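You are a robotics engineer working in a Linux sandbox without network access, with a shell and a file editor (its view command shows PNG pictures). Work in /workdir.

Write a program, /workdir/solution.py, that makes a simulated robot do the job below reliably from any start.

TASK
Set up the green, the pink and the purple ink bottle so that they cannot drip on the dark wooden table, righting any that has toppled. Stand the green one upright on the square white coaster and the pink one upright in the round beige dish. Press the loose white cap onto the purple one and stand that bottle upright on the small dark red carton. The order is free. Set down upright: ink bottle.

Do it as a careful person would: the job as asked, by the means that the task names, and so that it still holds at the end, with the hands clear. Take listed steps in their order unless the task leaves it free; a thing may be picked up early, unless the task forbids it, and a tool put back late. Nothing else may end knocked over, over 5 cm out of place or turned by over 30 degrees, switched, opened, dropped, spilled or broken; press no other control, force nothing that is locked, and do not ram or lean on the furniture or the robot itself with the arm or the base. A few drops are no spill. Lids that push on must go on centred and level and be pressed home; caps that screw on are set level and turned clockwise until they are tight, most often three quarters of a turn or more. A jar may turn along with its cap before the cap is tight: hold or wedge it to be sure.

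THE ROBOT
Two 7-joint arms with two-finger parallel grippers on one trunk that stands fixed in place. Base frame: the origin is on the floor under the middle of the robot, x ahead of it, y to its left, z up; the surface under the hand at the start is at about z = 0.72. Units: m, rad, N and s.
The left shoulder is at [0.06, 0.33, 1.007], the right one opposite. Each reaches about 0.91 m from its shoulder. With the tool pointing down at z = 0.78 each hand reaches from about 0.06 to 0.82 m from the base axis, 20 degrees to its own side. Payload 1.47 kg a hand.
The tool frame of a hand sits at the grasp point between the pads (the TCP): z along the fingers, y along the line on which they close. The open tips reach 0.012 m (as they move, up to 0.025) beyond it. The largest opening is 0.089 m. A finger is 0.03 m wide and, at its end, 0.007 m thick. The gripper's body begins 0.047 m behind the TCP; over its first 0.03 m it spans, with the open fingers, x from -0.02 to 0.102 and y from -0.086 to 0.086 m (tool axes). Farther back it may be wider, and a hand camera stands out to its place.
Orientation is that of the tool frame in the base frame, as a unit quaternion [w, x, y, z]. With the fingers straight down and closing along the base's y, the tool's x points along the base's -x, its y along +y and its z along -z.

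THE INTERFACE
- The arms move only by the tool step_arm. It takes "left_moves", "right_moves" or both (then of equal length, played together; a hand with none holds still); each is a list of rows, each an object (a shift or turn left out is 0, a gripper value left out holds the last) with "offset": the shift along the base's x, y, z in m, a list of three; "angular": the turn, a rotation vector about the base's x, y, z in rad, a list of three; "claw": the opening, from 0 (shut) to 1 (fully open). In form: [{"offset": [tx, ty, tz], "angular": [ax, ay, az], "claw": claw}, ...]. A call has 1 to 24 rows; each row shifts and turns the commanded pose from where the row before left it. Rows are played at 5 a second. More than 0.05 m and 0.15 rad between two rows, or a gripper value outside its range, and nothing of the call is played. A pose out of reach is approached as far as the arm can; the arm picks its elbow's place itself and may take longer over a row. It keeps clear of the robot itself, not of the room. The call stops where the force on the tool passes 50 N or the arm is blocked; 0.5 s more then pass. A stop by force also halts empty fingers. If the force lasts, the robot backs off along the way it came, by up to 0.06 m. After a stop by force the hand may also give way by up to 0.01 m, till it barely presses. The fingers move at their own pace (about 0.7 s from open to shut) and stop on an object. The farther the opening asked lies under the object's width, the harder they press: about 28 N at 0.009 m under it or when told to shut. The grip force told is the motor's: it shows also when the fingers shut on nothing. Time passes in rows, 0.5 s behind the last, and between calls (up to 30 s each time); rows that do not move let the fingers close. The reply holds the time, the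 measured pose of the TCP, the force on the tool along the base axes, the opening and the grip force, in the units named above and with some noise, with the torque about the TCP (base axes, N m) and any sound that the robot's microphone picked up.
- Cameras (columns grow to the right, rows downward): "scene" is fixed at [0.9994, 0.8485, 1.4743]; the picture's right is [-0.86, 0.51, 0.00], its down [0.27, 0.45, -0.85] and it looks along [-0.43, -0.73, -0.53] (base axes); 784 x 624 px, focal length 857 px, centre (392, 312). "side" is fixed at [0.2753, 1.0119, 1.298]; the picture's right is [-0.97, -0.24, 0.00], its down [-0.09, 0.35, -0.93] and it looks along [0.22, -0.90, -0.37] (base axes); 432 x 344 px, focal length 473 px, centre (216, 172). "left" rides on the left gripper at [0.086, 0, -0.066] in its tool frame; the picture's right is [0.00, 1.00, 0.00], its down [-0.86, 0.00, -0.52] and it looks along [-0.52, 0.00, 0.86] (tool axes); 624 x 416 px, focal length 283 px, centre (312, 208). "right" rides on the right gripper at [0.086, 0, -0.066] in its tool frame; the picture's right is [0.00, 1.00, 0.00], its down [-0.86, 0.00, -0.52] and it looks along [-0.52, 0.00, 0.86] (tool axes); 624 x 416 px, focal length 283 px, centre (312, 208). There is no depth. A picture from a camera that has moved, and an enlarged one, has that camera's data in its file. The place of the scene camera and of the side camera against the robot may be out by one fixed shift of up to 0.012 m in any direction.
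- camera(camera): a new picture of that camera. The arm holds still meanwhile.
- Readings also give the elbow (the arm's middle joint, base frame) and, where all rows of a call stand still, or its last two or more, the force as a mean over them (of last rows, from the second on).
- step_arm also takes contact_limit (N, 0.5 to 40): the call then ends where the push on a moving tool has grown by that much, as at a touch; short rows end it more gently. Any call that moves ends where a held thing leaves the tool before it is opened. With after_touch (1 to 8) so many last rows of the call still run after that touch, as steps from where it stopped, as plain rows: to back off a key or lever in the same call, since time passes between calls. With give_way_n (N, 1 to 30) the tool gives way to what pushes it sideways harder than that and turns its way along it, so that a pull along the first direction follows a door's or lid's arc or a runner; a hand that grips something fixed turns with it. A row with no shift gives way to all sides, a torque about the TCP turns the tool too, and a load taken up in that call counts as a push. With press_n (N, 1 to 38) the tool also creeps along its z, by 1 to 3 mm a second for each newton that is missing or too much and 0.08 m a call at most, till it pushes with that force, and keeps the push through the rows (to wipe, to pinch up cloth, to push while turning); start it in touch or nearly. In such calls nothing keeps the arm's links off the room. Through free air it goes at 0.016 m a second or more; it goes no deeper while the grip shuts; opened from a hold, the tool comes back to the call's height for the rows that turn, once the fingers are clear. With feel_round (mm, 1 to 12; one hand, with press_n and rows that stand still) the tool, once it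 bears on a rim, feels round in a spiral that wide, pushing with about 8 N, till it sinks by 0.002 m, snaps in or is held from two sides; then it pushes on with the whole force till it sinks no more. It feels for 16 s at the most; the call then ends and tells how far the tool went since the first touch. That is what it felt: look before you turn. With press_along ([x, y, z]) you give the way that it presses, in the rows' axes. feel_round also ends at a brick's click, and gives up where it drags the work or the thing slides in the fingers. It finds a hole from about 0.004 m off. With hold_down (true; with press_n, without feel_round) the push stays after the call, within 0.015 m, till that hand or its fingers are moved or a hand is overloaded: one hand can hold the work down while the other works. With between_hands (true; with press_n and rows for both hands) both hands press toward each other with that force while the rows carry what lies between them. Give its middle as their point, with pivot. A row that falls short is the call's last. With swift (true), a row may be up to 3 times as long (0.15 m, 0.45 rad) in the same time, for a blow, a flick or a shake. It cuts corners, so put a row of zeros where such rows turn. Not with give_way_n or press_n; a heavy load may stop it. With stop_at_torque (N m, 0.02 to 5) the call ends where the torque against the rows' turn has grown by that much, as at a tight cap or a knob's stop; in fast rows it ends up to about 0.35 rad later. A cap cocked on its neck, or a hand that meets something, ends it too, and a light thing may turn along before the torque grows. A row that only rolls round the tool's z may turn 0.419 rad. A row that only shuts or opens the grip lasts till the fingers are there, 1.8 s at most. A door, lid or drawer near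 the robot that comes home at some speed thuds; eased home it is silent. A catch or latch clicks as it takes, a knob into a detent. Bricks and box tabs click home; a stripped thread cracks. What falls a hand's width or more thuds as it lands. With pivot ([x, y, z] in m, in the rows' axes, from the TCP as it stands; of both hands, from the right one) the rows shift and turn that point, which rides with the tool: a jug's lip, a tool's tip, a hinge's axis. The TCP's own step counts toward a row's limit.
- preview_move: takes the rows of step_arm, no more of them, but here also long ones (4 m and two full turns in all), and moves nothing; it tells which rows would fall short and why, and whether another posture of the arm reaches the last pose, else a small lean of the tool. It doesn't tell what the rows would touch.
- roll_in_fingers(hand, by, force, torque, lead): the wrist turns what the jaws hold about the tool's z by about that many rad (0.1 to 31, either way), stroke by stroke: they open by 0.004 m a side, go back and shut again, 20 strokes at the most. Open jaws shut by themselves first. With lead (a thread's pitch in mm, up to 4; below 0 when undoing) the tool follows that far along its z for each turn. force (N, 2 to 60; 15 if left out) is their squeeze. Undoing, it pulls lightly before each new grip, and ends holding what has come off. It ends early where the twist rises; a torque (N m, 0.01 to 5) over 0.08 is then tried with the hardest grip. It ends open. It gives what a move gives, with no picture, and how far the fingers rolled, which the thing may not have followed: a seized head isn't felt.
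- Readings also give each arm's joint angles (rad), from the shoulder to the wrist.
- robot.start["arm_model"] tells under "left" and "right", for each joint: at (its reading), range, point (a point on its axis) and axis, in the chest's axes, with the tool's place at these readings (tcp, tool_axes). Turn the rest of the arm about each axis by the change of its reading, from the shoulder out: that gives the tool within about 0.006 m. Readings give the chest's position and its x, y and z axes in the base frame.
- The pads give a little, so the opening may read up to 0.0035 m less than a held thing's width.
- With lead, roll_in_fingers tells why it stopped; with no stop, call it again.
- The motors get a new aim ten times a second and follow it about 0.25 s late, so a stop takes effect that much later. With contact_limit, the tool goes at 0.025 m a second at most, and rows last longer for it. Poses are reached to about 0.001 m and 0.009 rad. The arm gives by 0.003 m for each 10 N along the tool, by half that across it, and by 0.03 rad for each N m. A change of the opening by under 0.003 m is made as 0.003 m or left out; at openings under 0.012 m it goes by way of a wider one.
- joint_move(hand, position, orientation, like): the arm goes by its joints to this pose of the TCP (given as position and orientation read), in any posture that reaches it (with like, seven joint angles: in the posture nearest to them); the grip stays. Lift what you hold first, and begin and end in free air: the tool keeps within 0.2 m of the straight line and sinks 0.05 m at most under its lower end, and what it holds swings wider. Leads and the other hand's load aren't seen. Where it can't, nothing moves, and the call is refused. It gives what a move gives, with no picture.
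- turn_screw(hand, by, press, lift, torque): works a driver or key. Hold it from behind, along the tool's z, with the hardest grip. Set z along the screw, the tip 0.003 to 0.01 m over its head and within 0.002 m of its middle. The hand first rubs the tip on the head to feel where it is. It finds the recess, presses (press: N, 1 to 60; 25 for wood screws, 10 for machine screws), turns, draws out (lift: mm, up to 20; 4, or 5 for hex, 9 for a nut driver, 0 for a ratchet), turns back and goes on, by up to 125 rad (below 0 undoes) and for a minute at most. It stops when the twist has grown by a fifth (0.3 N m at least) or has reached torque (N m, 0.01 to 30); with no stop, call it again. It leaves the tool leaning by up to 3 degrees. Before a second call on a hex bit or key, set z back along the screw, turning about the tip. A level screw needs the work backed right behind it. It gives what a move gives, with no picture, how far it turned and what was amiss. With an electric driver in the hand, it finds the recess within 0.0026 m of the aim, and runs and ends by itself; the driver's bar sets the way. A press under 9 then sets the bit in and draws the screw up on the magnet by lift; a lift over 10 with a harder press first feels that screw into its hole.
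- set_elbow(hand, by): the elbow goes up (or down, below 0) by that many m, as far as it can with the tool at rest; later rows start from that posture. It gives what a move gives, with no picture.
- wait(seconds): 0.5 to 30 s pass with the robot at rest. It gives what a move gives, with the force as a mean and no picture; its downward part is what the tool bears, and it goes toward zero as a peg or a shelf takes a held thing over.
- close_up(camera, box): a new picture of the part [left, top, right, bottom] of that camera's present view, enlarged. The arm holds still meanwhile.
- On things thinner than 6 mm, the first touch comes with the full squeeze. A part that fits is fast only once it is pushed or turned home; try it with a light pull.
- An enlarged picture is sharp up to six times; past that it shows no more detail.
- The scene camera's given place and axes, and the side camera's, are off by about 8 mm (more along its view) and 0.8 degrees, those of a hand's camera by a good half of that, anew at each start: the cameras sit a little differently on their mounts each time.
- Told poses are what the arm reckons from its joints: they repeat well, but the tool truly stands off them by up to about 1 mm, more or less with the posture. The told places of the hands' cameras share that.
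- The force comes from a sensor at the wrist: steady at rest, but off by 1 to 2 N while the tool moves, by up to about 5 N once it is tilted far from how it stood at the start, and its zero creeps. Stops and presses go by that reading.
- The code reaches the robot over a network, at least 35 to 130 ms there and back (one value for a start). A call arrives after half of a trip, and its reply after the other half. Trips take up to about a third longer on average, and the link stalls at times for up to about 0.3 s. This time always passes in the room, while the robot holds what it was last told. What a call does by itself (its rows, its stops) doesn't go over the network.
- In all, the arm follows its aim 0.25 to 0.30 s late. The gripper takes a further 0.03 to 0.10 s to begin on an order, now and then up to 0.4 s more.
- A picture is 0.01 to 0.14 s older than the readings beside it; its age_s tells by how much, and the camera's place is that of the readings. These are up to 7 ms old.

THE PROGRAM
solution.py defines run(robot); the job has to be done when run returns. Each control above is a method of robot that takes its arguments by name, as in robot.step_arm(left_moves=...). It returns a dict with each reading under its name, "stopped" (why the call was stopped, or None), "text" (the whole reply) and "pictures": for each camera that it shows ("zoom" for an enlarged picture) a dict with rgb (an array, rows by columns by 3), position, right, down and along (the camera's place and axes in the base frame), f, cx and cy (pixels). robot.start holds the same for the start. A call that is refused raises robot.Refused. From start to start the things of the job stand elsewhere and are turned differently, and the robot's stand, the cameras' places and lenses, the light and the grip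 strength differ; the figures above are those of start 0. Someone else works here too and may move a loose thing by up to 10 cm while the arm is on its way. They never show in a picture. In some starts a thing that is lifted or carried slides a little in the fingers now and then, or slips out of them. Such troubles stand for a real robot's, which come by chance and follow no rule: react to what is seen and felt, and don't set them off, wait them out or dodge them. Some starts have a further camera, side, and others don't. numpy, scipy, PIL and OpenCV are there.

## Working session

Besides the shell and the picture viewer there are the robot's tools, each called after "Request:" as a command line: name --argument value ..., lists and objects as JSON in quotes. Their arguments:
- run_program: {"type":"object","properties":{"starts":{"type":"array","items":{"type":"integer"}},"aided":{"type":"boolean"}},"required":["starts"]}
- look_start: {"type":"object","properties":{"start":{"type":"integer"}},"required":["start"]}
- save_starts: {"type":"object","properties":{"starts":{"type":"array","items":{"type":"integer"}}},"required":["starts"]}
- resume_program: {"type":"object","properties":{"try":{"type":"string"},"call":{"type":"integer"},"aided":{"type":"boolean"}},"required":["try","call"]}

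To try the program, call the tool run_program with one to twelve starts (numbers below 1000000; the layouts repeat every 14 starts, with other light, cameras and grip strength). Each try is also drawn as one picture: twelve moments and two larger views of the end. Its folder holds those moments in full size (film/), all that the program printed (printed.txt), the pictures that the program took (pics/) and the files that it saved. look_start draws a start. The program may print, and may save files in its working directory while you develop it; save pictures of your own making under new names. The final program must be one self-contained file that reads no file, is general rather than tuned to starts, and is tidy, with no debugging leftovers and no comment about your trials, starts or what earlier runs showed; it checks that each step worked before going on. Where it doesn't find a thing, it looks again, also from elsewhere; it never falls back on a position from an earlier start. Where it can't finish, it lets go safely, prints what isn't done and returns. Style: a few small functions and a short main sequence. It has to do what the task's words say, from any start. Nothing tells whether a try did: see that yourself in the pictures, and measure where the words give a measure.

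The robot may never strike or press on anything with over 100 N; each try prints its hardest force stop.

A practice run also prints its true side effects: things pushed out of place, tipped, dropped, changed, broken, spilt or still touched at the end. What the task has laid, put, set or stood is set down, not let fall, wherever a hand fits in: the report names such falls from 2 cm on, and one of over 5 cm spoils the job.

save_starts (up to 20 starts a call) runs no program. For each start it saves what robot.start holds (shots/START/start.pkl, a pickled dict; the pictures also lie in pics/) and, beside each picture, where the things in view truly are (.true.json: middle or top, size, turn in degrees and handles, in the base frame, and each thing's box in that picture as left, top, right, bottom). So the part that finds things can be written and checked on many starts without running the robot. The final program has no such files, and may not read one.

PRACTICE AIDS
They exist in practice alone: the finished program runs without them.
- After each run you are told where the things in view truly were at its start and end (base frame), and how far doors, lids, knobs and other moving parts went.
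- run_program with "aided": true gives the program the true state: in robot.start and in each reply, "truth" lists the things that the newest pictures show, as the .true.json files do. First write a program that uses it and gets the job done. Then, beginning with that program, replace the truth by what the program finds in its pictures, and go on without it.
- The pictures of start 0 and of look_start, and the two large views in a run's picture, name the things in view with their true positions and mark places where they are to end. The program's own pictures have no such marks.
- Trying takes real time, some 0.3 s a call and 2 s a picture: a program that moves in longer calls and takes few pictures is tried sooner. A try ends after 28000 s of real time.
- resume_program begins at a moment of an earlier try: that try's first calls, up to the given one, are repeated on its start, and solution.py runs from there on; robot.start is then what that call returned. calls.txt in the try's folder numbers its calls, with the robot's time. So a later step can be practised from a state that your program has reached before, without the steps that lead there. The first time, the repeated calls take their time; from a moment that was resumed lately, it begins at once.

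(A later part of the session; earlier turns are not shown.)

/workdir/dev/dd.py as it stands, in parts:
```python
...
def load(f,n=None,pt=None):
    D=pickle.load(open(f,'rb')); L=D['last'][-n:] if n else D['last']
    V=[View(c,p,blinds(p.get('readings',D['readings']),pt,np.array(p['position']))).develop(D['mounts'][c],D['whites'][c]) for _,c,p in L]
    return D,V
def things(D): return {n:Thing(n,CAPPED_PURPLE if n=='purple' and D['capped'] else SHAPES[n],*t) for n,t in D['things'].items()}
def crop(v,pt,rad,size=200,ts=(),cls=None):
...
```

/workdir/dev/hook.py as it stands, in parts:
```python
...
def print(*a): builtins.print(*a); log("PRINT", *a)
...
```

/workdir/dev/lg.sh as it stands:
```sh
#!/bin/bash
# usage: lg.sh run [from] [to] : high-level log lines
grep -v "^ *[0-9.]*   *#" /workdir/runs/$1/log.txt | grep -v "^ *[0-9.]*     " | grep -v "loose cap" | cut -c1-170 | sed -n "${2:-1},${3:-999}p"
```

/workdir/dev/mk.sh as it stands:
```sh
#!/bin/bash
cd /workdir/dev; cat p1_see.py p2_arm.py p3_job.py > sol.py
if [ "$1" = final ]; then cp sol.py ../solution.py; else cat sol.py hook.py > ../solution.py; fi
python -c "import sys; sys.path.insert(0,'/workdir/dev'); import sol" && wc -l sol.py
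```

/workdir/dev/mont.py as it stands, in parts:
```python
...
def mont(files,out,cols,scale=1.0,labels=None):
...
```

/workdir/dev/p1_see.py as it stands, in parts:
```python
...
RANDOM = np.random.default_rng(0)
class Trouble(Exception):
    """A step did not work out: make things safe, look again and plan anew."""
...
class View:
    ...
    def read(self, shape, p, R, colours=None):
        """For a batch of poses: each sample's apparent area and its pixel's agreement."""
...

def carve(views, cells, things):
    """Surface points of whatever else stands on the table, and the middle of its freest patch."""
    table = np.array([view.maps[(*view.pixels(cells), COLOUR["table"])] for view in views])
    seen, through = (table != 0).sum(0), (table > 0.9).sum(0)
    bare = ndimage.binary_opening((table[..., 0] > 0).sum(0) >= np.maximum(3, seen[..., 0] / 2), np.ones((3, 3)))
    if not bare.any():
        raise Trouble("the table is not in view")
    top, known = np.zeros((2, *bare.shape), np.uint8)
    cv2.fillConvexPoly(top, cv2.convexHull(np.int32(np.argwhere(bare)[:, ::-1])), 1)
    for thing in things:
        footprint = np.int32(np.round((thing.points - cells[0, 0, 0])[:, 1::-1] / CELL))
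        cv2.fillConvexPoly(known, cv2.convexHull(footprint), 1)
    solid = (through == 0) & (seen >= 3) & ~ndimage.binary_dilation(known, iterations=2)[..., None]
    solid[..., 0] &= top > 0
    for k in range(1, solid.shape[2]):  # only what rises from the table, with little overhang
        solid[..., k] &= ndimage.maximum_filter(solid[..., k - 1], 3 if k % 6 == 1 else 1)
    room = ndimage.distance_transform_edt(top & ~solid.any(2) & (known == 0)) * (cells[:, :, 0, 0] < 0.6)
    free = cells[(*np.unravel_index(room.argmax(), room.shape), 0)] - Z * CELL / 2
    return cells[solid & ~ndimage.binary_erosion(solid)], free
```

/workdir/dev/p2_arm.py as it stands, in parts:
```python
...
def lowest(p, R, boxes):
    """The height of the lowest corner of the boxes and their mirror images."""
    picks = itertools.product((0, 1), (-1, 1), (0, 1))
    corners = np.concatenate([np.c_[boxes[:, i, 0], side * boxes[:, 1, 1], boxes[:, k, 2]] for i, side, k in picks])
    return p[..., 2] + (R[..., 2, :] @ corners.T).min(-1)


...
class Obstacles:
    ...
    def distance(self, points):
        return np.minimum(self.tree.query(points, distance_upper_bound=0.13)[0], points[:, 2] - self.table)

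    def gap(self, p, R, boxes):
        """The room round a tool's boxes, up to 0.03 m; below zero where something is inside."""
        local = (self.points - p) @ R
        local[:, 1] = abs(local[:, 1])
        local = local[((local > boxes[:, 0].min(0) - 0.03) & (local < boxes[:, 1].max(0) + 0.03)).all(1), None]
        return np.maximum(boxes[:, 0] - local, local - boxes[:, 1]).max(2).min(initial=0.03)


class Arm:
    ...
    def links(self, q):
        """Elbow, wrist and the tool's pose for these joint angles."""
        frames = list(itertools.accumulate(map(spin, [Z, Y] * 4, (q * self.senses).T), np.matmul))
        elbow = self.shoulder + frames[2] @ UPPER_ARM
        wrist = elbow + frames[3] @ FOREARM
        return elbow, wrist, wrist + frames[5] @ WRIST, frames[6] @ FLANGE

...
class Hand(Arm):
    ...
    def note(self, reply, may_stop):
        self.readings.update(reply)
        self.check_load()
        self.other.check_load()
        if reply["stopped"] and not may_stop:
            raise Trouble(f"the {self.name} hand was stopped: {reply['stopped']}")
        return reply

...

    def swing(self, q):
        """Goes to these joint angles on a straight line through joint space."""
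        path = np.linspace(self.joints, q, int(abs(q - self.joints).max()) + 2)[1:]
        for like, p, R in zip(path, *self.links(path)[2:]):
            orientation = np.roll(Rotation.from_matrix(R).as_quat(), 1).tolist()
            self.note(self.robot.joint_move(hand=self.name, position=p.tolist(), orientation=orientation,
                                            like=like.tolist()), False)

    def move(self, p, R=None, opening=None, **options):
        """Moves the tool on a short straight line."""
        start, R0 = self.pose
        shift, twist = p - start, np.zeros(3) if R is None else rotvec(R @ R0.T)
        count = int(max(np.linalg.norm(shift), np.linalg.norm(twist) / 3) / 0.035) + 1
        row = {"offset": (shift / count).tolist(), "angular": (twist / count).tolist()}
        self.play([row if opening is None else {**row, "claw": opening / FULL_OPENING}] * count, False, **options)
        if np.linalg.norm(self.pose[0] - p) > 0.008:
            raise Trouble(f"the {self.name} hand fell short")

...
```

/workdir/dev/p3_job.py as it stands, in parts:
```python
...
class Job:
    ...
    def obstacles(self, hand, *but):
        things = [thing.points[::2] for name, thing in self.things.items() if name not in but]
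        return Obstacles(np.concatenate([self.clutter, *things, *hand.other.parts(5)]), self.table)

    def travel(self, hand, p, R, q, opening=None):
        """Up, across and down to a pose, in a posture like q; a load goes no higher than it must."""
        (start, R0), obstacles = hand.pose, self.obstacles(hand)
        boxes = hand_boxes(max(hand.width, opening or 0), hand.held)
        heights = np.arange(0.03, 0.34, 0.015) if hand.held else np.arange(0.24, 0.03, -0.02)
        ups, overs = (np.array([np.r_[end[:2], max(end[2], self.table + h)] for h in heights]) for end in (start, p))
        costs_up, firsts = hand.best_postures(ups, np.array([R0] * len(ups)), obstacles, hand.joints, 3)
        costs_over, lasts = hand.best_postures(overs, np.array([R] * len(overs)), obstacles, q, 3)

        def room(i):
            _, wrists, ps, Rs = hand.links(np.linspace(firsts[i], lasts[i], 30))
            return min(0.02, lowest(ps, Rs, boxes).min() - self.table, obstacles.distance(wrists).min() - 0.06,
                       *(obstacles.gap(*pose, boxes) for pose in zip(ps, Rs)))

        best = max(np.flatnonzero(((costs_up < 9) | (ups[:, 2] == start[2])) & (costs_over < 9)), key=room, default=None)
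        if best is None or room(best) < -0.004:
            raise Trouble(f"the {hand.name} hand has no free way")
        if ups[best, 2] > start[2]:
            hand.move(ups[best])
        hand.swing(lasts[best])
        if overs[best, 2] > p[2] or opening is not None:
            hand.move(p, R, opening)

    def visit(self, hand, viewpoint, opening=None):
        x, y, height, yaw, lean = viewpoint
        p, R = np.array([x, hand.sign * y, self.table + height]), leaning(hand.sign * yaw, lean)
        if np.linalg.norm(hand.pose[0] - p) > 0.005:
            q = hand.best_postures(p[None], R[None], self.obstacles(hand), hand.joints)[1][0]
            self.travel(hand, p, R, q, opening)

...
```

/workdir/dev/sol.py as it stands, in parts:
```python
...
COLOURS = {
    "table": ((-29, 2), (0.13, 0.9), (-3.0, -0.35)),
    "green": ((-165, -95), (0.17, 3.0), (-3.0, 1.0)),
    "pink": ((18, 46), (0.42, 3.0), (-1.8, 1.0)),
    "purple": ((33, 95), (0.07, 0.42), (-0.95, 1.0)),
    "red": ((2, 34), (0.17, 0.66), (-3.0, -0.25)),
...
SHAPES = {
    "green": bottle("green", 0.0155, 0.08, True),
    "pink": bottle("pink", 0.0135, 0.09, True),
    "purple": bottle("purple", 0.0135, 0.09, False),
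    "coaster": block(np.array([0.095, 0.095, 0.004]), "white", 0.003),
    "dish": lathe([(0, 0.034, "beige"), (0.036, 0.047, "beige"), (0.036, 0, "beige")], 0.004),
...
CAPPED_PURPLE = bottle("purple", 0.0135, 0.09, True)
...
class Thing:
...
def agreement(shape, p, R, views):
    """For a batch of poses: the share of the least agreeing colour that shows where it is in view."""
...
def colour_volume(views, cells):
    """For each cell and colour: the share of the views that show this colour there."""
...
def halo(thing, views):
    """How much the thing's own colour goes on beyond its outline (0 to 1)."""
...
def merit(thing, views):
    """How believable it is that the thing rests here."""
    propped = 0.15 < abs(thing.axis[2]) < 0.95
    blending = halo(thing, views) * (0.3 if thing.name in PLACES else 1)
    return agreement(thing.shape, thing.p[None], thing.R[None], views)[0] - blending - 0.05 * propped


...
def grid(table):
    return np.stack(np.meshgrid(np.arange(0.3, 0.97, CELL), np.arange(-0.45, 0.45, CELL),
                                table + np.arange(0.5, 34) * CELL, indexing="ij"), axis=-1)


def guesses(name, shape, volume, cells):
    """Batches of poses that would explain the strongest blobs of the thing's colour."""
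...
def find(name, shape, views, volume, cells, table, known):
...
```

View /workdir/dev/m0.png

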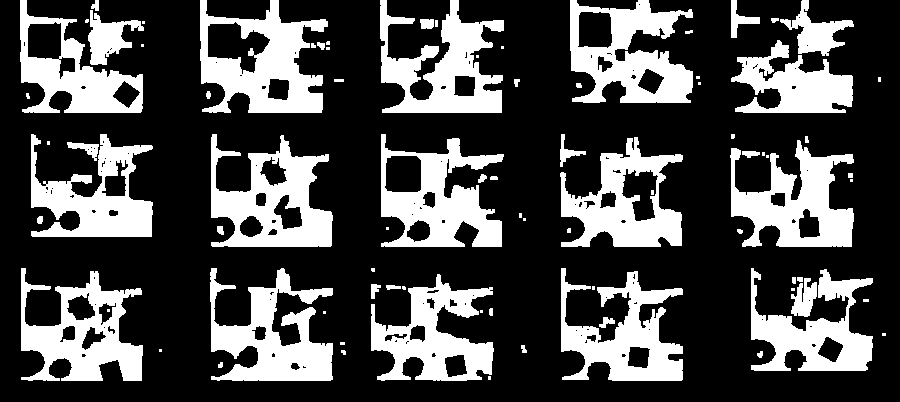

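```bash
cd /workdir/dev && python - <<'E'
import re
def sub(f,a,b):
    s=open(f).read(); assert s.count(a)==1,(f,a,s.count(a)); open(f,'w').write(s.replace(a,b))
sub('p1_see.py','''def carve(views, cells, things):
    """Surface points of whatever else stands on the table, and the middle of its freest patch."""
''','''def surroundings(top):
    """Points that fill the space of the stacks left of this table top and of the lamp right of it."""
    (front, right, z), left = top.min(0), top[:, 1].max()
    spaces = (np.mgrid[front + 0.07:1.05:0.025, left + 0.04:left + 0.3:0.025, z + 0.27:z:-0.025],
              np.mgrid[front + 0.3:1.05:0.025, right - 0.14:right - 0.35:-0.025, z + 0.36:z:-0.025])
    return np.concatenate([space.reshape(3, -1).T for space in spaces])


def carve(views, cells, things):
    """Points of whatever else stands on or by the table, and the middle of its freest patch."""
''')
sub('p1_see.py','''    if not bare.any():
''','''    patches = ndimage.label(bare)[0]
    bare &= np.bincount(patches.ravel())[patches] > 150
    if not bare.any():
''')
sub('p1_see.py','return cells[solid & ~ndimage.binary_erosion(solid)], free','return np.r_[cells[solid & ~ndimage.binary_erosion(solid)], surroundings(cells[bare][:, 0])], free')
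s=open('p2_arm.py').read(); a=s.index('    def swing(self, q):'); b=s.index('    def move(self, p')
s=s[:a]+'''    def swing(self, start, q):
        """Follows a straight line through joint space, in shorter legs where long ones are refused."""
        length, (_, _, (p,), (R,)) = abs(q - start).max(), self.links(q[None])
        if length < 1:
            orientation = np.roll(Rotation.from_matrix(R).as_quat(), 1).tolist()
            try:
                return self.note(self.robot.joint_move(hand=self.name, position=p.tolist(), orientation=orientation,
                                                       like=q.tolist()), False)
            except self.robot.Refused:
                if length < 0.2:
                    return self.move(p, R)
        self.swing(start, (start + q) / 2)
        self.swing((start + q) / 2, q)

'''+s[b:]
open('p2_arm.py','w').write(s)
s=open('p3_job.py').read(); a=s.index('        def room(i):'); b=s.index('        if overs[best, 2] > p[2] or opening')
s=s[:a]+'''        def room(route):
            i, detour = route
            path = np.linspace(firsts[i], lasts[i], 31) + np.outer(1 - abs(np.linspace(-1, 1, 31)), detour)
            _, wrists, ps, Rs = hand.links(path)
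            return min(0.02, lowest(ps, Rs, boxes).min() - self.table, obstacles.distance(wrists).min() - 0.06,
                       *(obstacles.gap(*pose, boxes) for pose in zip(ps, Rs)))

        levels = np.flatnonzero(((costs_up < 9) | (ups[:, 2] == start[2])) & (costs_over < 9))
        if not len(levels):
            raise Trouble(f"the {hand.name} hand cannot reach that far")
        route = max(((i, np.zeros(7)) for i in levels), key=room)
        if room(route) < 0.008:
            detours = RANDOM.normal(size=(30, 7)) * [0.1, 0.15, 0.1, 0.15, 0.2, 0.2, 0.3] - 0.1 * np.eye(7)[1]
            route = max([route, *zip(RANDOM.choice(levels, 30), detours)], key=room)
        if room(route) < -0.004:
            raise Trouble(f"the {hand.name} hand has no free way")
        best, detour = route
        if ups[best, 2] > start[2]:
            hand.move(ups[best])
        if detour.any():
            hand.swing(hand.joints, (firsts[best] + lasts[best]) / 2 + detour)
        hand.swing(hand.joints, lasts[best])
'''+s[b:]
s=s.replace("self.obstacles(hand), hand.joints)[1][0]","self.obstacles(hand))[1][0]")
open('p3_job.py','w').write(s)
E
./mk.sh; rm ../runs/00[56]*/world.pkl; time python t5.py
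```

```text
1182 sol.py
start28 | pin r 2.6 a88 h64 hd-15/59 gap10/26 | gre l 0.8 a35 h65 hd-45/-60 gap17/22 | cap r 0.6 a0 h19 hd75/59 gap23/30 | pur l 0.7 a35 h75 hd-29/-15 gap25/24 | press 0.2 27808 [ 0.48 -0.04] t7
start29 | pin l 2.9 a70 h36 hd-29/-75 gap9/30 | gre l 0.4 a20 h65 hd-29/-45 gap23/30 | cap r 2.0 a12 h19 hd89/59 gap10/6 | pur r 0.9 a-50 h75 hd135/-165 gap16/30 | press 0.4 29783 [0.6  0.18] t9
start30 | pin l 2.6 a100 h28 hd-37/-75 gap12/30 | gre l 0.7 a-35 h65 hd120/89 gap16/30 | cap r 1.0 a0 h19 hd104/180 gap27/11 | pur r 0.9 a50 h75 hd0/44 gap21/30 | press 0.2 31027 [0.6  0.21] t8
start31 | pin r 5.7 a100 h12 hd-15/75 gap0/30 | gre r 0.5 a35 h65 hd29/29 gap27/30 | cap r 0.5 a0 h19 hd75/15 gap17/30 | pur r 0.5 a20 h75 hd0/0 gap30/29 | press 0.0 26195 [ 0.55 -0.24] t6
start32 | pin l 2.6 a100 h28 hd-10/-75 gap13/30 | gre l 0.6 a35 h65 hd-29/-60 gap28/22 | cap l 0.4 a0 h19 hd-45/-60 gap30/30 | pur l 1.0 a35 h75 hd-60/29 gap30/15 | press 0.1 31447 [ 0.5  -0.03] t8
start33 | pin r 2.4 a88 h64 hd-32/44 gap12/30 | gre l 1.0 a50 h65 hd-29/-45 gap19/16 | cap r 0.5 a0 h19 hd75/44 gap30/30 | pur r 0.7 a50 h75 hd29/29 gap30/28 | press 0.1 26786 [ 0.54 -0.21] t7
start34 | pin r 2.2 a88 h75 hd-32/0 gap11/23 | gre r 0.5 a20 h65 hd29/29 gap27/22 | cap r 0.6 a0 h19 hd0/29 gap13/30 | pur r 0.5 a35 h75 hd44/29 gap30/30 | press 0.1 29050 [ 0.49 -0.24] t9
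start35 | pin r 2.5 a100 h28 hd-6/75 gap16/30 | gre l 0.4 a20 h65 hd-29/-60 gap30/30 | cap r 1.6 a-12 h19 hd-45/180 gap30/13 | pur r 2.0 a-20 h75 hd164/164 gap5/16 | press 0.6 27813 [ 0.6  -0.04] t8
start36 | pin r 7.5 a125 h4 hd-5/75 gap0/20 | gre l 0.6 a50 h65 hd-15/-45 gap30/27 | cap r 1.7 a-12 h19 hd-45/0 gap29/6 | pur r 1.8 a-20 h75 hd0/149 gap5/26 | press 2.0 32372 [0.6  0.19] t10
start37 | pin l 2.6 a100 h28 hd-14/-75 gap12/30 | gre l 0.5 a20 h65 hd-29/-15 gap20/27 | cap l 0.8 a0 h19 hd-90/-29 gap11/30 | pur l 0.7 a35 h75 hd-29/0 gap30/24 | press 0.2 26432 [ 0.49 -0.13] t8
start39 | pin l 2.8 a112 h28 hd-23/-75 gap9/30 | gre l 0.5 a20 h65 hd-60/-75 gap18/30 | cap r 0.7 a0 h19 hd0/15 gap15/30 | pur l 0.7 a35 h75 hd-45/-29 gap17/30 | press 0.2 30550 [0.6  0.19] t9
start40 | pin l 3.8 a85 h28 hd-8/-75 gap8/30 | gre l 0.6 a35 h65 hd-29/-45 gap29/26 | cap r 0.3 a0 h19 hd75/44 gap30/30 | pur r 0.6 a20 h75 hd29/15 gap30/29 | press 0.1 29718 [ 0.48 -0.22] t8
start41 | pin l 5.0 a85 h36 hd-9/-75 gap2/30 | gre l 0.4 a20 h65 hd-15/-45 gap28/30 | cap r 0.5 a0 h19 hd104/59 gap26/30 | pur l 0.6 a35 h75 hd-60/-45 gap30/18 | press 0.1 26716 [0.6  0.24] t8
start43 | pin r 2.9 a70 h36 hd-16/75 gap12/30 | gre l 0.4 a35 h65 hd-29/-45 gap24/30 | cap r 1.1 a0 h19 hd89/180 gap10/27 | pur r 0.7 a50 h75 hd0/29 gap29/30 | press 0.2 29744 [ 0.47 -0.15] t9
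start45 | pin r 6.7 a100 h12 hd-15/75 gap0/30 | gre r 0.5 a35 h65 hd29/29 gap29/30 | cap r 0.6 a0 h19 hd75/0 gap16/26 | pur r 0.6 a20 h75 hd0/0 gap20/29 | press 0.0 27571 [ 0.54 -0.23] t7
real	4m44.328s
user	4m43.933s
sys	0m0.456s
```

```bash
cd /workdir/dev && ./mk.sh && tail -5 ../solution.py
```

```text
1182 sol.py
def run(robot):
    t0 = time.time()
    try: _run(Spy(robot))
    except Exception: builtins.print(traceback.format_exc()[-900:]); log(traceback.format_exc())
    log("END real %.0f" % (time.time() - t0))
```

Request:
run_program --starts '[28,37]' --aided true

```text
start 28: the program ran to its end; ended at 415 s after 357 calls; force stops 0; side effects: none; picture: runs/013_start28/film.png
truly, at the start (base frame, m): ink refill middle [0.62, 0.097, 0.79], turned -180.0 degrees; coaster blank middle [0.495, -0.184, 0.722], turned -127.0 degrees; ink refill middle [0.691, 0.017, 0.734], turned -106.0 degrees; sorting dish middle [0.471, 0.127, 0.738], turned -170.0 degrees; ink refill middle [0.622, -0.04, 0.765], turned 27.0 degrees; gems carton middle [0.798, 0.045, 0.75], turned 148.0 degrees; ink refill cap middle [0.62, 0.097, 0.841], turned -180.0 degrees; ink refill cap middle [0.625, -0.2, 0.825], turned 180.0 degrees; packing tape middle [0.495, 0.285, 0.744], turned 180.0 degrees; ink refill middle [0.625, -0.2, 0.769], turned 180.0 degrees; storage box middle [0.66, -0.2, 0.795], turned 180.0 degrees; ink refill cap middle [0.53, 0.03, 0.731], turned 180.0 degrees; rubber stamp middle [0.64, 0.09, 0.735], turned 180.0 degrees; paper pad middle [0.764, 0.219, 0.75], turned 179.0 degrees; paper pad middle [0.76, 0.223, 0.738], turned 178.0 degrees; lid middle [0.785, -0.19, 0.814], turned 180.0 degrees
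truly, at the end (base frame, m): ink refill middle [0.498, -0.182, 0.764], turned 150.0 degrees; coaster blank middle [0.495, -0.184, 0.722], turned -127.0 degrees; ink refill middle [0.473, 0.126, 0.77], turned 13.0 degrees; sorting dish middle [0.471, 0.127, 0.738], turned -170.0 degrees; ink refill middle [0.799, 0.044, 0.825], turned 57.0 degrees; gems carton middle [0.798, 0.045, 0.75], turned 148.0 degrees; ink refill cap middle [0.498, -0.182, 0.815], turned 150.0 degrees; ink refill cap middle [0.473, 0.126, 0.826], turned 13.0 degrees; ink refill cap middle [0.625, -0.2, 0.825], turned 180.0 degrees; packing tape middle [0.495, 0.285, 0.744], turned 180.0 degrees; ink refill middle [0.625, -0.2, 0.769], turned 180.0 degrees; storage box middle [0.66, -0.2, 0.795], turned 180.0 degrees; file folder middle [0.651, 0.591, 0.903], turned -133.0 degrees; file folder middle [0.651, 0.59, 0.897], turned -133.0 degrees; ring binder middle [0.649, 0.591, 0.869], turned -133.0 degrees; file folder middle [0.668, 0.604, 0.906], turned -133.0 degrees
Looking again: the right hand has no free way
Looking again: the right hand has no free way
All three bottles stand in their places and the purple one is capped.

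start 37: the program ran to its end; ended at 700 s after 533 calls; force stops 0; side effects: none; picture: runs/013_start37/film.png
truly, at the start (base frame, m): ink refill middle [0.62, 0.147, 0.79], turned -180.0 degrees; coaster blank middle [0.5, 0.002, 0.722], turned -85.0 degrees; ink refill middle [0.684, 0.063, 0.734], turned 76.0 degrees; sorting dish middle [0.469, 0.19, 0.738], turned -32.0 degrees; ink refill middle [0.574, 0.016, 0.765], turned 3.0 degrees; gems carton middle [0.801, 0.089, 0.75], turned 92.0 degrees; ink refill cap middle [0.625, -0.15, 0.825], turned 180.0 degrees; storage box middle [0.66, -0.15, 0.795], turned 180.0 degrees; ink refill middle [0.625, -0.15, 0.769], turned 180.0 degrees; lid middle [0.785, -0.14, 0.814], turned 180.0 degrees; button jar middle [0.785, -0.14, 0.769], turned 180.0 degrees; packing tape middle [0.495, 0.335, 0.744], turned 180.0 degrees; ink refill cap middle [0.62, 0.147, 0.841], turned -180.0 degrees; idea book middle [0.865, -0.47, 0.829], turned 180.0 degrees; ink refill cap middle [0.739, 0.049, 0.734], turned 76.0 degrees; ink refill cap middle [0.53, 0.08, 0.731], turned 180.0 degrees
truly, at the end (base frame, m): ink refill middle [0.501, 0.001, 0.764], turned -72.0 degrees; coaster blank middle [0.5, 0.002, 0.722], turned -85.0 degrees; ink refill middle [0.471, 0.188, 0.77], turned -5.0 degrees; sorting dish middle [0.469, 0.19, 0.738], turned -32.0 degrees; ink refill middle [0.801, 0.089, 0.825], turned 1.0 degrees; gems carton middle [0.801, 0.089, 0.75], turned 92.0 degrees; ink refill cap middle [0.471, 0.188, 0.826], turned -5.0 degrees; packing tape middle [0.495, 0.335, 0.744], turned 180.0 degrees; ink refill cap middle [0.625, -0.15, 0.825], turned 180.0 degrees; ink refill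 middle [0.625, -0.15, 0.769], turned 180.0 degrees; storage box middle [0.66, -0.15, 0.795], turned 180.0 degrees; ink refill cap middle [0.501, 0.001, 0.815], turned -72.0 degrees; rubber stamp middle [0.641, 0.144, 0.735], turned -174.0 degrees; paper pad middle [0.764, 0.269, 0.75], turned 179.0 degrees; lid middle [0.785, -0.14, 0.814], turned 180.0 degrees; file folder middle [0.651, 0.64, 0.897], turned -133.0 degrees
Looking again: the pink left the fingers
Looking again: the green left the fingers
Looking again: the right hand has no free way
Looking again: the right hand has no free way
Looking again: no safe move is in sight
Looking again: the right hand has no free way
All three bottles stand in their places and the purple one is capped.
```

```bash
cd /workdir && dev/lg.sh 013_start28; echo; dev/lg.sh 013_start37
```

```text
  64.0 SURVEY table 0.7201 undone ['pink', 'green', 'purple', 'cap']
  64.0 PLAN cap right cost 0.6 a0 h19 hd104/75 gap27/30
  64.0 taking cap right cost 0.6 a0 h19 hd104/75 gap27/30
  96.2 refit cap p[0.5305, 0.03, 0.7201] a[0.0, 0.0, 1.0] err [0.5, -0.0, 0.1] tilt 0/0
 104.6 SET_DOWN
 109.7 refit purple p[0.6226, -0.0401, 0.7201] a[0.0, 0.0, 1.0] err [0.6, -0.1, 0.1] tilt 0/0
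 116.1 refit cap p[0.6239, -0.0399, 0.8101] a[0.0, 0.0, 1.0] err [0.9, 0.1, -0.9] tilt 0/0
 123.8 PRESS_CAP
 132.8 refit purple p[0.6242, -0.0402, 0.7201] a[0.0, 0.0, 1.0] err [0.2, -0.2, 0.1] tilt 0/0
 132.8 cap on top cap p[0.6243, -0.0405, 0.8101] a[0.0, 0.0, 1.0] err [1.3, -0.5, -0.9] tilt 0/0 off [0.1, -0.3, 0.0] views 3 merit 0.61
 155.0 PLAN pink right cost 2.5 a88 h64 hd-15/59 gap11/30
 155.0 taking pink right cost 2.5 a88 h64 hd-15/59 gap11/30
 166.7 refit pink p[0.6493, 0.028, 0.7346] a[0.96, -0.27, 0.0] err [1.6, -1.3, 0.6] tilt 89/90
 172.3 SET_DOWN
 185.7 refit dish p[0.4706, 0.1264, 0.7201] a[0.0, 0.0, 1.0] err [-0.4, -0.6, 0.1] tilt 0/0
 185.7 gain 0.116 [1.0, 1.7, -1.8] deg 1
 185.7 load pink p[0.4738, 0.1287, 0.773] a[0.01, 0.01, 1.0] err [0.1, 1.1, 0.0] tilt 0/0 CHANGED [-1.7, 0.0, 2.7]
 187.2 refit dish p[0.4714, 0.1262, 0.7201] a[0.0, 0.0, 1.0] err [0.4, -0.8, 0.1] tilt 0/0
 187.2 gain 0.014 [0.3, 0.5, 0.2] deg 0
 187.2 load pink p[0.471, 0.1258, 0.7754] a[-0.0, 0.0, 1.0] err [-0.1, 0.8, 0.4] tilt 0/1 
 195.1 refit pink p[0.4736, 0.1261, 0.7251] a[0.0, 0.0, 1.0] err [0.6, 0.1, 0.1] tilt 0/0
 211.5 PLAN green left cost 0.7 a35 h65 hd-29/-60 gap18/20
 211.5 taking green left cost 0.7 a35 h65 hd-29/-60 gap18/20
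 221.7 refit green p[0.621, 0.0967, 0.7504] a[0.0, 0.0, 1.0] err [1.0, -0.3, 0.4] tilt 0/0
 227.2 SET_DOWN
 232.1 refit coaster p[0.4971, -0.1825, 0.7201] a[0.0, 0.0, 1.0] err [2.1, 1.5, 0.1] tilt 0/0
 232.1 gain 0.024 [-0.9, 1.6, -3.1] deg 1
 232.1 load green p[0.4954, -0.185, 0.7493] a[0.0, 0.0, 1.0] err [0.4, -0.8, 0.3] tilt 0/0 
 240.7 refit green p[0.4987, -0.1822, 0.7241] a[0.0, 0.0, 1.0] err [0.7, -0.2, 0.1] tilt 0/0
 248.8 PLAN purple left cost 0.7 a35 h75 hd-45/-15 gap30/25
 248.8 taking purple left cost 0.7 a35 h75 hd-45/-15 gap30/25
 258.7 refit purple p[0.624, -0.0403, 0.7201] a[0.0, 0.0, 1.0] err [-0.0, -0.3, 0.1] tilt 0/0
 267.4 SET_DOWN
 272.1 refit carton p[0.7995, 0.0444, 0.7201] a[0.0, 0.0, 1.0] err [1.5, -0.6, 0.1] tilt 0/0
 272.1 gain 0.024 [0.1, -0.0, 0.4] deg 0
 272.1 load purple p[0.8001, 0.0436, 0.8059] a[-0.0, -0.0, 1.0] err [0.8, -0.5, 0.9] tilt 0/0 
 280.6 refit purple p[0.7992, 0.0435, 0.7801] a[0.0, 0.0, 1.0] err [0.2, -0.5, 0.1] tilt 0/0
 320.9 PRINT Looking again: the right hand has no free way
 320.9 BACK_OFF
 358.4 PRINT Looking again: the right hand has no free way
 358.4 BACK_OFF
 414.6 SURVEY table 0.7201 undone []
 414.6 PRINT All three bottles stand in their places and the purple one is capped.
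 414.6 END real 753

  67.2 SURVEY table 0.7214 undone ['pink', 'green', 'purple', 'cap']
  67.2 PLAN cap left cost 0.8 a0 h19 hd-90/-29 gap11/30
  67.2 taking cap left cost 0.8 a0 h19 hd-90/-29 gap11/30
  98.2 refit cap p[0.531, 0.0794, 0.7214] a[0.0, 0.0, 1.0] err [1.0, -0.6, 1.4] tilt 0/0
 104.9 SET_DOWN
 110.2 refit purple p[0.5746, 0.0157, 0.7214] a[0.0, 0.0, 1.0] err [0.6, -0.3, 1.4] tilt 0/0
 118.8 refit cap p[0.5751, 0.0158, 0.8114] a[0.0, 0.0, 1.0] err [1.1, -0.2, 0.4] tilt 0/0
 128.7 PRESS_CAP
 138.7 refit purple p[0.5747, 0.0153, 0.7214] a[0.0, 0.0, 1.0] err [0.7, -0.7, 1.4] tilt 0/0
 138.7 cap on top cap p[0.5748, 0.0157, 0.8114] a[0.0, 0.0, 1.0] err [0.8, -0.3, 0.4] tilt 0/0 off [0.1, 0.4, 0.0] views 3 merit 0.69
 163.9 PLAN pink left cost 2.6 a100 h28 hd-14/-75 gap12/30
 163.9 taking pink left cost 2.6 a100 h28 hd-14/-75 gap12/30
 175.8 refit pink p[0.6422, 0.0745, 0.7371] a[0.97, -0.25, -0.01] err [1.8, 0.2, 2.7] tilt 90/90
 185.7 HAND_OVER
 187.8 PRINT Looking again: the pink left the fingers
 187.8 BACK_OFF
 245.8 SURVEY table 0.7214 undone ['pink', 'green', 'purple']
 245.8 PLAN pink left cost 2.8 a88 h75 hd-8/44 gap12/30
 245.8 taking pink left cost 2.8 a88 h75 hd-8/44 gap12/30
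 268.6 refit pink p[0.6431, 0.0986, 0.7363] a[0.99, -0.14, -0.01] err [1.7, -0.9, 2.0] tilt 90/90
 276.6 SET_DOWN
 287.8 refit dish p[0.472, 0.1871, 0.7214] a[0.0, 0.0, 1.0] err [3.0, -2.9, 1.4] tilt 0/0
 287.8 gain 0.049 [-0.0, 1.6, -1.1] deg 0
 287.8 load pink p[0.4706, 0.1888, 0.7761] a[-0.0, 0.0, 1.0] err [0.5, -1.1, 2.1] tilt 0/1 
 297.3 refit pink p[0.472, 0.1887, 0.7264] a[0.0, 0.0, 1.0] err [1.0, 0.7, 1.4] tilt 0/0
 307.8 PLAN green left cost 0.5 a20 h65 hd-15/-15 gap19/27
 307.8 taking green left cost 0.5 a20 h65 hd-15/-15 gap19/27
 318.5 refit green p[0.6212, 0.1471, 0.7513] a[0.0, 0.0, 1.0] err [1.2, 0.1, 1.3] tilt 0/0
 327.1 SET_DOWN
 329.4 PRINT Looking again: the green left the fingers
 329.4 BACK_OFF
 372.6 PRINT Looking again: the right hand has no free way
 372.6 BACK_OFF
 411.0 PRINT Looking again: the right hand has no free way
 411.0 BACK_OFF
 464.1 SURVEY table 0.7214 undone ['pink', 'green', 'purple']
 464.1 PLAN green left cost 2.8 a112 h28 hd-63/-66 gap8/30
 464.1 taking green left cost 2.8 a112 h28 hd-63/-66 gap8/30
 488.3 refit green p[0.5634, 0.1036, 0.7385] a[0.45, -0.89, -0.01] err [1.3, -0.2, 2.2] tilt 90/90
 498.0 HAND_OVER
 504.9 gain 0.047 [1.4, 0.1, -1.6] deg 1
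 504.9 load green p[0.5302, 0.0393, 0.9012] a[-0.0, -0.9, 0.43] err [-0.9, -0.7, 2.6] tilt 64/64 
 504.9 taking green right cost 1.0 a-50 h65 hd-104/-105 gap11/20
 521.4 gain 0.034 [1.5, -0.3, -1.5] deg 1
 521.4 load green p[0.5303, 0.0397, 0.9011] a[-0.0, -0.9, 0.43] err [-1.7, -0.3, 2.4] tilt 64/64 
 538.2 SET_DOWN
 542.1 refit coaster p[0.5001, 0.0014, 0.7214] a[0.0, 0.0, 1.0] err [0.1, -0.6, 1.4] tilt 0/0
 542.1 gain 0.007 [0.0, 0.0, 0.1] deg 0
 542.1 load green p[0.5007, 0.0009, 0.7508] a[0.0, 0.0, 1.0] err [-0.2, 1.0, 1.8] tilt 0/1 
 552.9 refit green p[0.502, 0.0013, 0.7254] a[0.0, 0.0, 1.0] err [1.0, 0.3, 1.4] tilt 0/0
 563.1 PLAN purple left cost 1.1 a20 h75 hd0/0 gap24/14
 563.1 taking purple left cost 1.1 a20 h75 hd0/0 gap24/14
 571.5 refit purple p[0.572, 0.0114, 0.7214] a[0.0, 0.0, 1.0] err [1.0, -0.6, 1.4] tilt 0/0
 579.1 SET_DOWN
 585.8 refit carton p[0.8016, 0.0886, 0.7214] a[0.0, 0.0, 1.0] err [0.6, -0.4, 1.4] tilt 0/0
 585.8 gain 0.025 [0.4, 0.0, -1.1] deg 1
 585.8 load purple p[0.8026, 0.0884, 0.8064] a[0.0, 0.0, 1.0] err [0.6, 0.4, 1.4] tilt 0/0 
 594.7 refit purple p[0.8019, 0.0894, 0.7814] a[0.0, 0.0, 1.0] err [0.9, 0.4, 1.4] tilt 0/0
 601.4 PRINT Looking again: no safe move is in sight
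 601.4 BACK_OFF
 637.5 PRINT Looking again: the right hand has no free way
 637.5 BACK_OFF
 700.1 SURVEY table 0.7214 undone []
 700.1 PRINT All three bottles stand in their places and the purple one is capped.
 700.1 END real 1250
```

View /workdir/runs/013_start37/film.png

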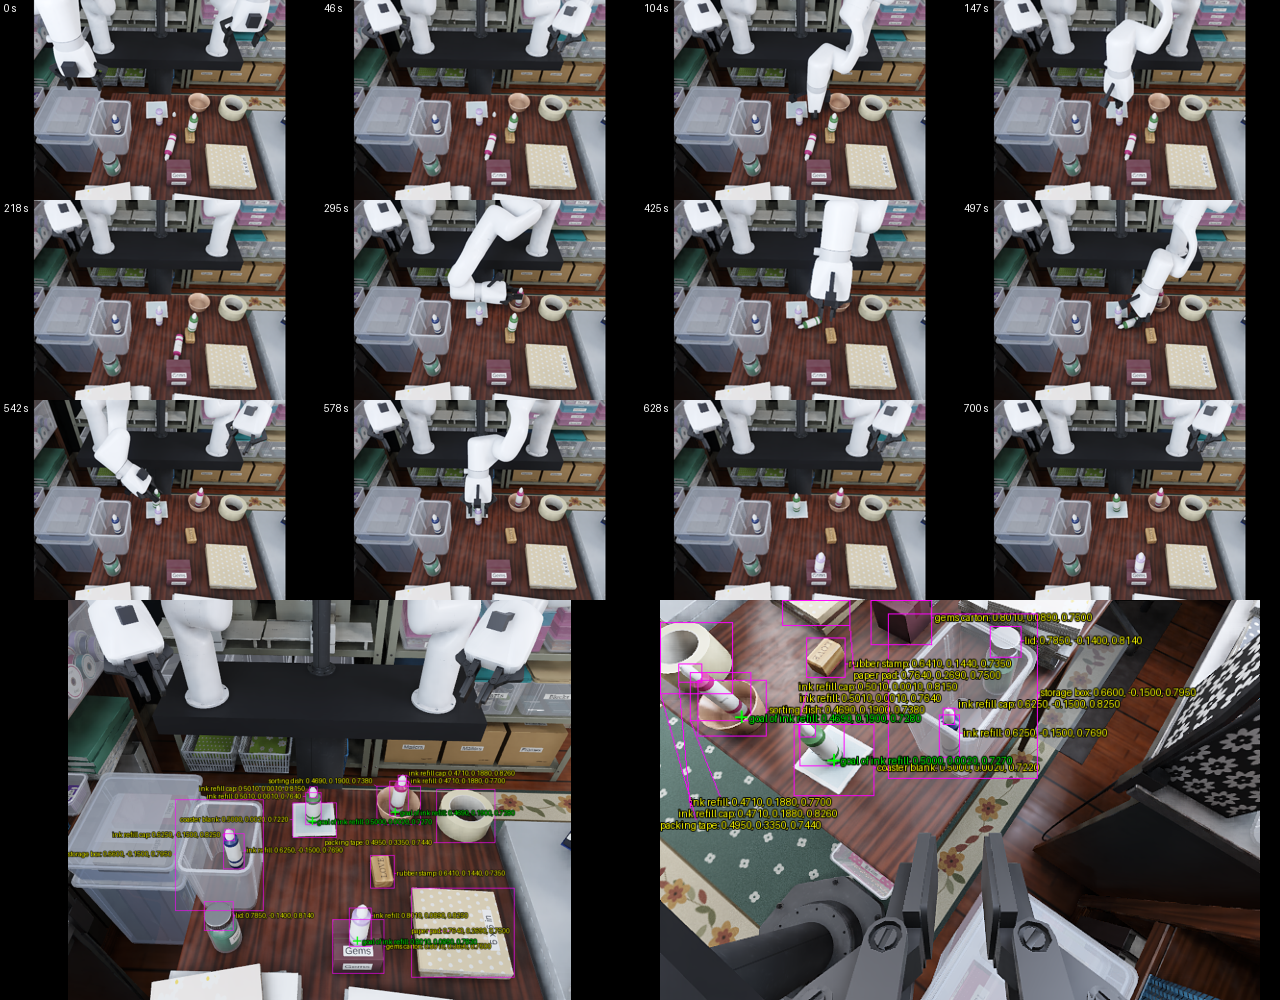

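```bash
cd /workdir && grep -A8 "464.1 SURVEY" runs/013_start37/log.txt | cut -c1-150; grep -B4 "no free way" runs/013_start37/log.txt | cut -c1-150 | head -20; ls runs/013_start37/*survey*; cd dev; cat mont.py
```

```text
 464.1 SURVEY table 0.7214 undone ['pink', 'green', 'purple']
 464.1     green p[0.5636, 0.1037, 0.7385] a[0.45, -0.89, -0.01] err [1.5, -0.1, 2.2] tilt 90/90 merit 0.71
 464.1     pink p[0.4724, 0.1879, 0.7263] a[0.0, 0.0, 1.0] err [1.4, -0.1, 1.3] tilt 0/0 merit 0.58
 464.1     purple p[0.5719, 0.0113, 0.7214] a[0.0, 0.0, 1.0] err [0.9, -0.7, 1.4] tilt 0/0 merit 0.73
 464.1     coaster p[0.5006, 0.0013, 0.7214] a[0.0, 0.0, 1.0] err [0.6, -0.7, 1.4] tilt 0/0 merit 0.90
 464.1     carton p[0.8025, 0.0886, 0.7214] a[0.0, 0.0, 1.0] err [1.5, -0.4, 1.4] tilt 0/0 merit 0.76
 464.1 PLAN green left cost 2.8 a112 h28 hd-63/-66 gap8/30
 464.1 taking green left cost 2.8 a112 h28 hd-63/-66 gap8/30
 464.1   #344 joint l 0 [0.5816, 0.2729, 1.0776] F [-1.4, -0.4, -1.7] w 0.0203 q [-0.4, -0.2, 0.2, 2.3, -1.5, -0.5, 0.8] dq 0.04 el [0.06, 0.32, 1.31]
 364.8   #278 step_ r 1 [0.4503, -0.2902, 1.0315] F [-0.1, -0.2, -0.5] w 0.0196 q [-0.4, -0.3, -0.0, 2.4, -2.1, -0.8, 1.4]  el [0.04, -0.32, 1.3]  
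 365.8   #279 joint r 0 [0.59, -0.1897, 1.1042] F [0.0, 0.0, -0.1] w 0.0196 q [-0.1, -0.2, 0.2, 2.3, -1.3, -0.2, 1.2] dq 0.12 el [0.05, -0.32, 1.3]  
 368.3   #280 joint r 0 [0.5176, -0.0701, 1.0308] F [-0.2, -0.3, -0.5] w 0.0196 q [0.2, -0.2, 0.4, 2.3, -0.4, 0.5, 0.7] dq 0.00 el [0.05, -0.31, 1.3] 
 370.2   #282 joint r 0 [0.7022, -0.0644, 0.9913] F [0.0, -0.2, -0.7] w 0.0196 q [0.5, 0.5, -0.1, 1.4, -0.1, 0.9, 0.4] dq 0.00 el [0.23, -0.24, 1.24] 
 372.6 PRINT Looking again: the right hand has no free way
--
 403.4   #304 step_ r 1 [0.4496, -0.2899, 1.0314] F [-0.2, -0.1, -0.5] w 0.0196 q [-0.4, -0.3, -0.0, 2.4, -2.1, -0.8, 1.4]  el [0.04, -0.32, 1.3]  
 404.4   #305 joint r 0 [0.5944, -0.1962, 1.1033] F [-0.2, -0.2, -0.4] w 0.0196 q [-0.1, -0.2, 0.2, 2.3, -1.3, -0.1, 1.2] dq 0.11 el [0.05, -0.32, 1.3
 406.6   #306 joint r 0 [0.5173, -0.0759, 1.031] F [-0.2, -0.2, -0.2] w 0.0196 q [0.2, -0.2, 0.4, 2.3, -0.4, 0.6, 0.8] dq 0.01 el [0.05, -0.31, 1.3]  
 408.6   #308 joint r 0 [0.7229, -0.0666, 0.9914] F [-0.5, 0.0, -0.6] w 0.0196 q [0.3, 0.6, 0.1, 1.3, -0.2, 1.0, 0.3] dq 0.01 el [0.25, -0.26, 1.22]  
 411.0 PRINT Looking again: the right hand has no free way
--
 629.6   #490 joint r 0 [0.5852, -0.1944, 1.1103] F [-0.3, 0.2, 0.2] w 0.0203 q [-0.1, -0.3, 0.2, 2.4, -1.2, -0.1, 1.1] dq 0.03 el [0.03, -0.32, 1.3] 
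 632.1   #491 joint r 0 [0.4855, -0.0796, 1.0315] F [-0.1, 0.0, -0.2] w 0.02 q [0.2, -0.3, 0.4, 2.3, -0.3, 0.6, 0.8] dq 0.01 el [0.02, -0.31, 1.3]  
 634.0   #493 joint r 0 [0.6134, -0.0606, 1.044] F [0.0, 0.0, -0.1] w 0.02 q [0.3, 0.2, 0.2, 1.8, -0.2, 0.8, 0.6] dq 0.01 el [0.15, -0.29, 1.29]  
 636.1   #494 joint r 0 [0.7231, -0.061, 0.9909] F [-0.4, -0.2, -0.2] w 0.02 q [0.4, 0.6, -0.0, 1.2, -0.1, 0.9, 0.3] dq 0.01 el [0.25, -0.24, 1.22]  
 637.5 PRINT Looking again: the right hand has no free way
runs/013_start37/d049_survey.pkl
runs/013_start37/d185_survey.pkl
runs/013_start37/d343_survey.pkl
runs/013_start37/d533_survey.pkl
import sys,cv2,numpy as np
def mont(files,out,cols,scale=1.0,labels=None):
    ims=[cv2.imread(f) if isinstance(f,str) else f for f in files]
    ims=[cv2.resize(i,None,fx=scale,fy=scale,interpolation=cv2.INTER_AREA if scale<1 else cv2.INTER_CUBIC) for i in ims]
    h=max(i.shape[0] for i in ims);w=max(i.shape[1] for i in ims)
    rows=(len(ims)+cols-1)//cols
    M=np.zeros((rows*h,cols*w,3),np.uint8)
    for k,i in enumerate(ims):
        i=i.copy()
        if labels: cv2.putText(i,str(labels[k]),(5,18),0,0.6,(0,255,255),2)
        M[k//cols*h:k//cols*h+i.shape[0],k%cols*w:k%cols*w+i.shape[1]]=i
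    cv2.imwrite(out,M)
if __name__=='__main__':
    mont(sys.argv[4:],sys.argv[1],int(sys.argv[2]),float(sys.argv[3]))
```

```bash
cd /workdir/dev && cat > q2.py <<'E'
from dd import *
import sys
np.set_printoptions(precision=3,suppress=True,linewidth=160)
f,name=sys.argv[1:3]; true=np.array(eval(sys.argv[3]))
D,V=load(f); cells=grid(D['table']); vol=colour_volume(V,cells); T=things(D)
shape=CAPPED_PURPLE if name=='purple' and D['capped'] else SHAPES[name]
t=find(name,shape,V,vol,cells,D['table'],[x for x in T.values() if x.name!=name]); print(t.p,t.axis,merit(t,V),halo(t,V))
u=Thing(name,shape,true,np.eye(3)); print('true',merit(u,V),halo(u,V))
col=list(COLOURS)[shape.colours[0]]
mont([crop(v,u.middle,.08,140,[u,t]) for v in V]+[crop(v,u.middle,.08,140,[u],col) for v in V],'m0.png',9)
E
python q2.py ../runs/013_start37/d343_survey.pkl dish "[.469,.19,.7214]";python q2.py ../runs/013_start37/d533_survey.pkl dish "[.469,.19,.7214]"; python q2.py ../runs/013_start37/d343_survey.pkl dish "[.469,.19,.7214]" >/dev/null
```

```text
[0.47  0.19  0.721] [0. 0. 1.] 0.5340748674760866 0.012259194395796848
true 0.4978059916965115 0.03753351206434316
[0.47  0.189 0.721] [0. 0. 1.] 0.5561648622785705 0.012773722627737226
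true 0.5093652352838102 0.05253104106972302
```

View /workdir/dev/m0.png

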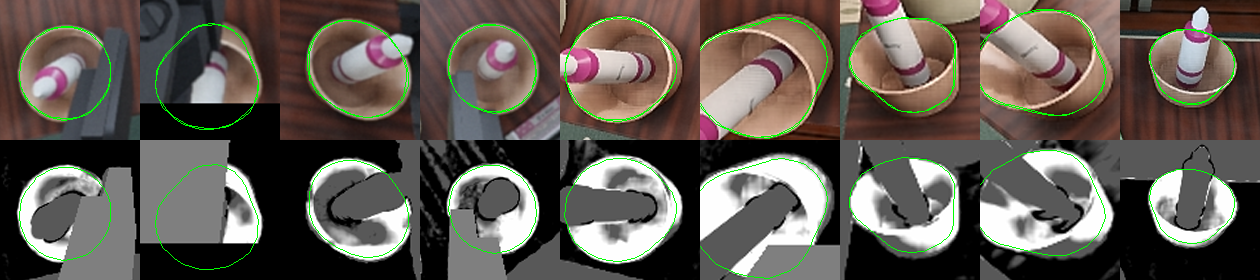

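```bash
cd /workdir/dev && cat > q3.py <<'E'
from dd import *
import sys
np.set_printoptions(precision=3,suppress=True,linewidth=160)
f,name=sys.argv[1:3]
D,V=load(f); cells=grid(D['table']); vol=colour_volume(V,cells); T=things(D)
shape=CAPPED_PURPLE if name=='purple' and D['capped'] else SHAPES[name]
c=[]
for p,R in guesses(name,shape,vol,cells):
    b=agreement(shape[::4],p,R,V).argmax(); t=Thing(name,shape[::3],p[b],R[b]); c.append((merit(t,V),t.p))
for m,p in sorted(c,key=lambda x:-x[0])[:24:2]: print('%.2f'%m,p)
for i in range(8):
    t=find(name,shape,V,vol,cells,D['table'],[x for x in T.values() if x.name!=name]); print(t.p,t.axis,'%.2f'%merit(t,V))
E
python q3.py ../runs/013_start37/d343_survey.pkl dish
```

```text
0.04 [0.44  0.19  0.721]
0.02 [0.66  0.155 0.721]
0.02 [ 0.875 -0.265  0.721]
0.02 [0.66  0.155 0.721]
0.01 [ 0.875 -0.265  0.721]
0.01 [0.66  0.155 0.721]
0.01 [0.82  0.19  0.721]
0.01 [0.695 0.345 0.721]
0.00 [0.82  0.19  0.721]
0.00 [0.755 0.36  0.721]
0.00 [0.755 0.36  0.721]
0.00 [0.44  0.19  0.721]
[0.47  0.19  0.721] [0. 0. 1.] 0.53
[0.471 0.189 0.721] [0. 0. 1.] 0.54
[0.471 0.189 0.721] [0. 0. 1.] 0.54
[0.471 0.189 0.721] [0. 0. 1.] 0.55
[0.47  0.19  0.721] [0. 0. 1.] 0.53
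[0.47  0.19  0.721] [0. 0. 1.] 0.53
[0.471 0.19  0.721] [0. 0. 1.] 0.54
[0.471 0.19  0.721] [0. 0. 1.] 0.54
```

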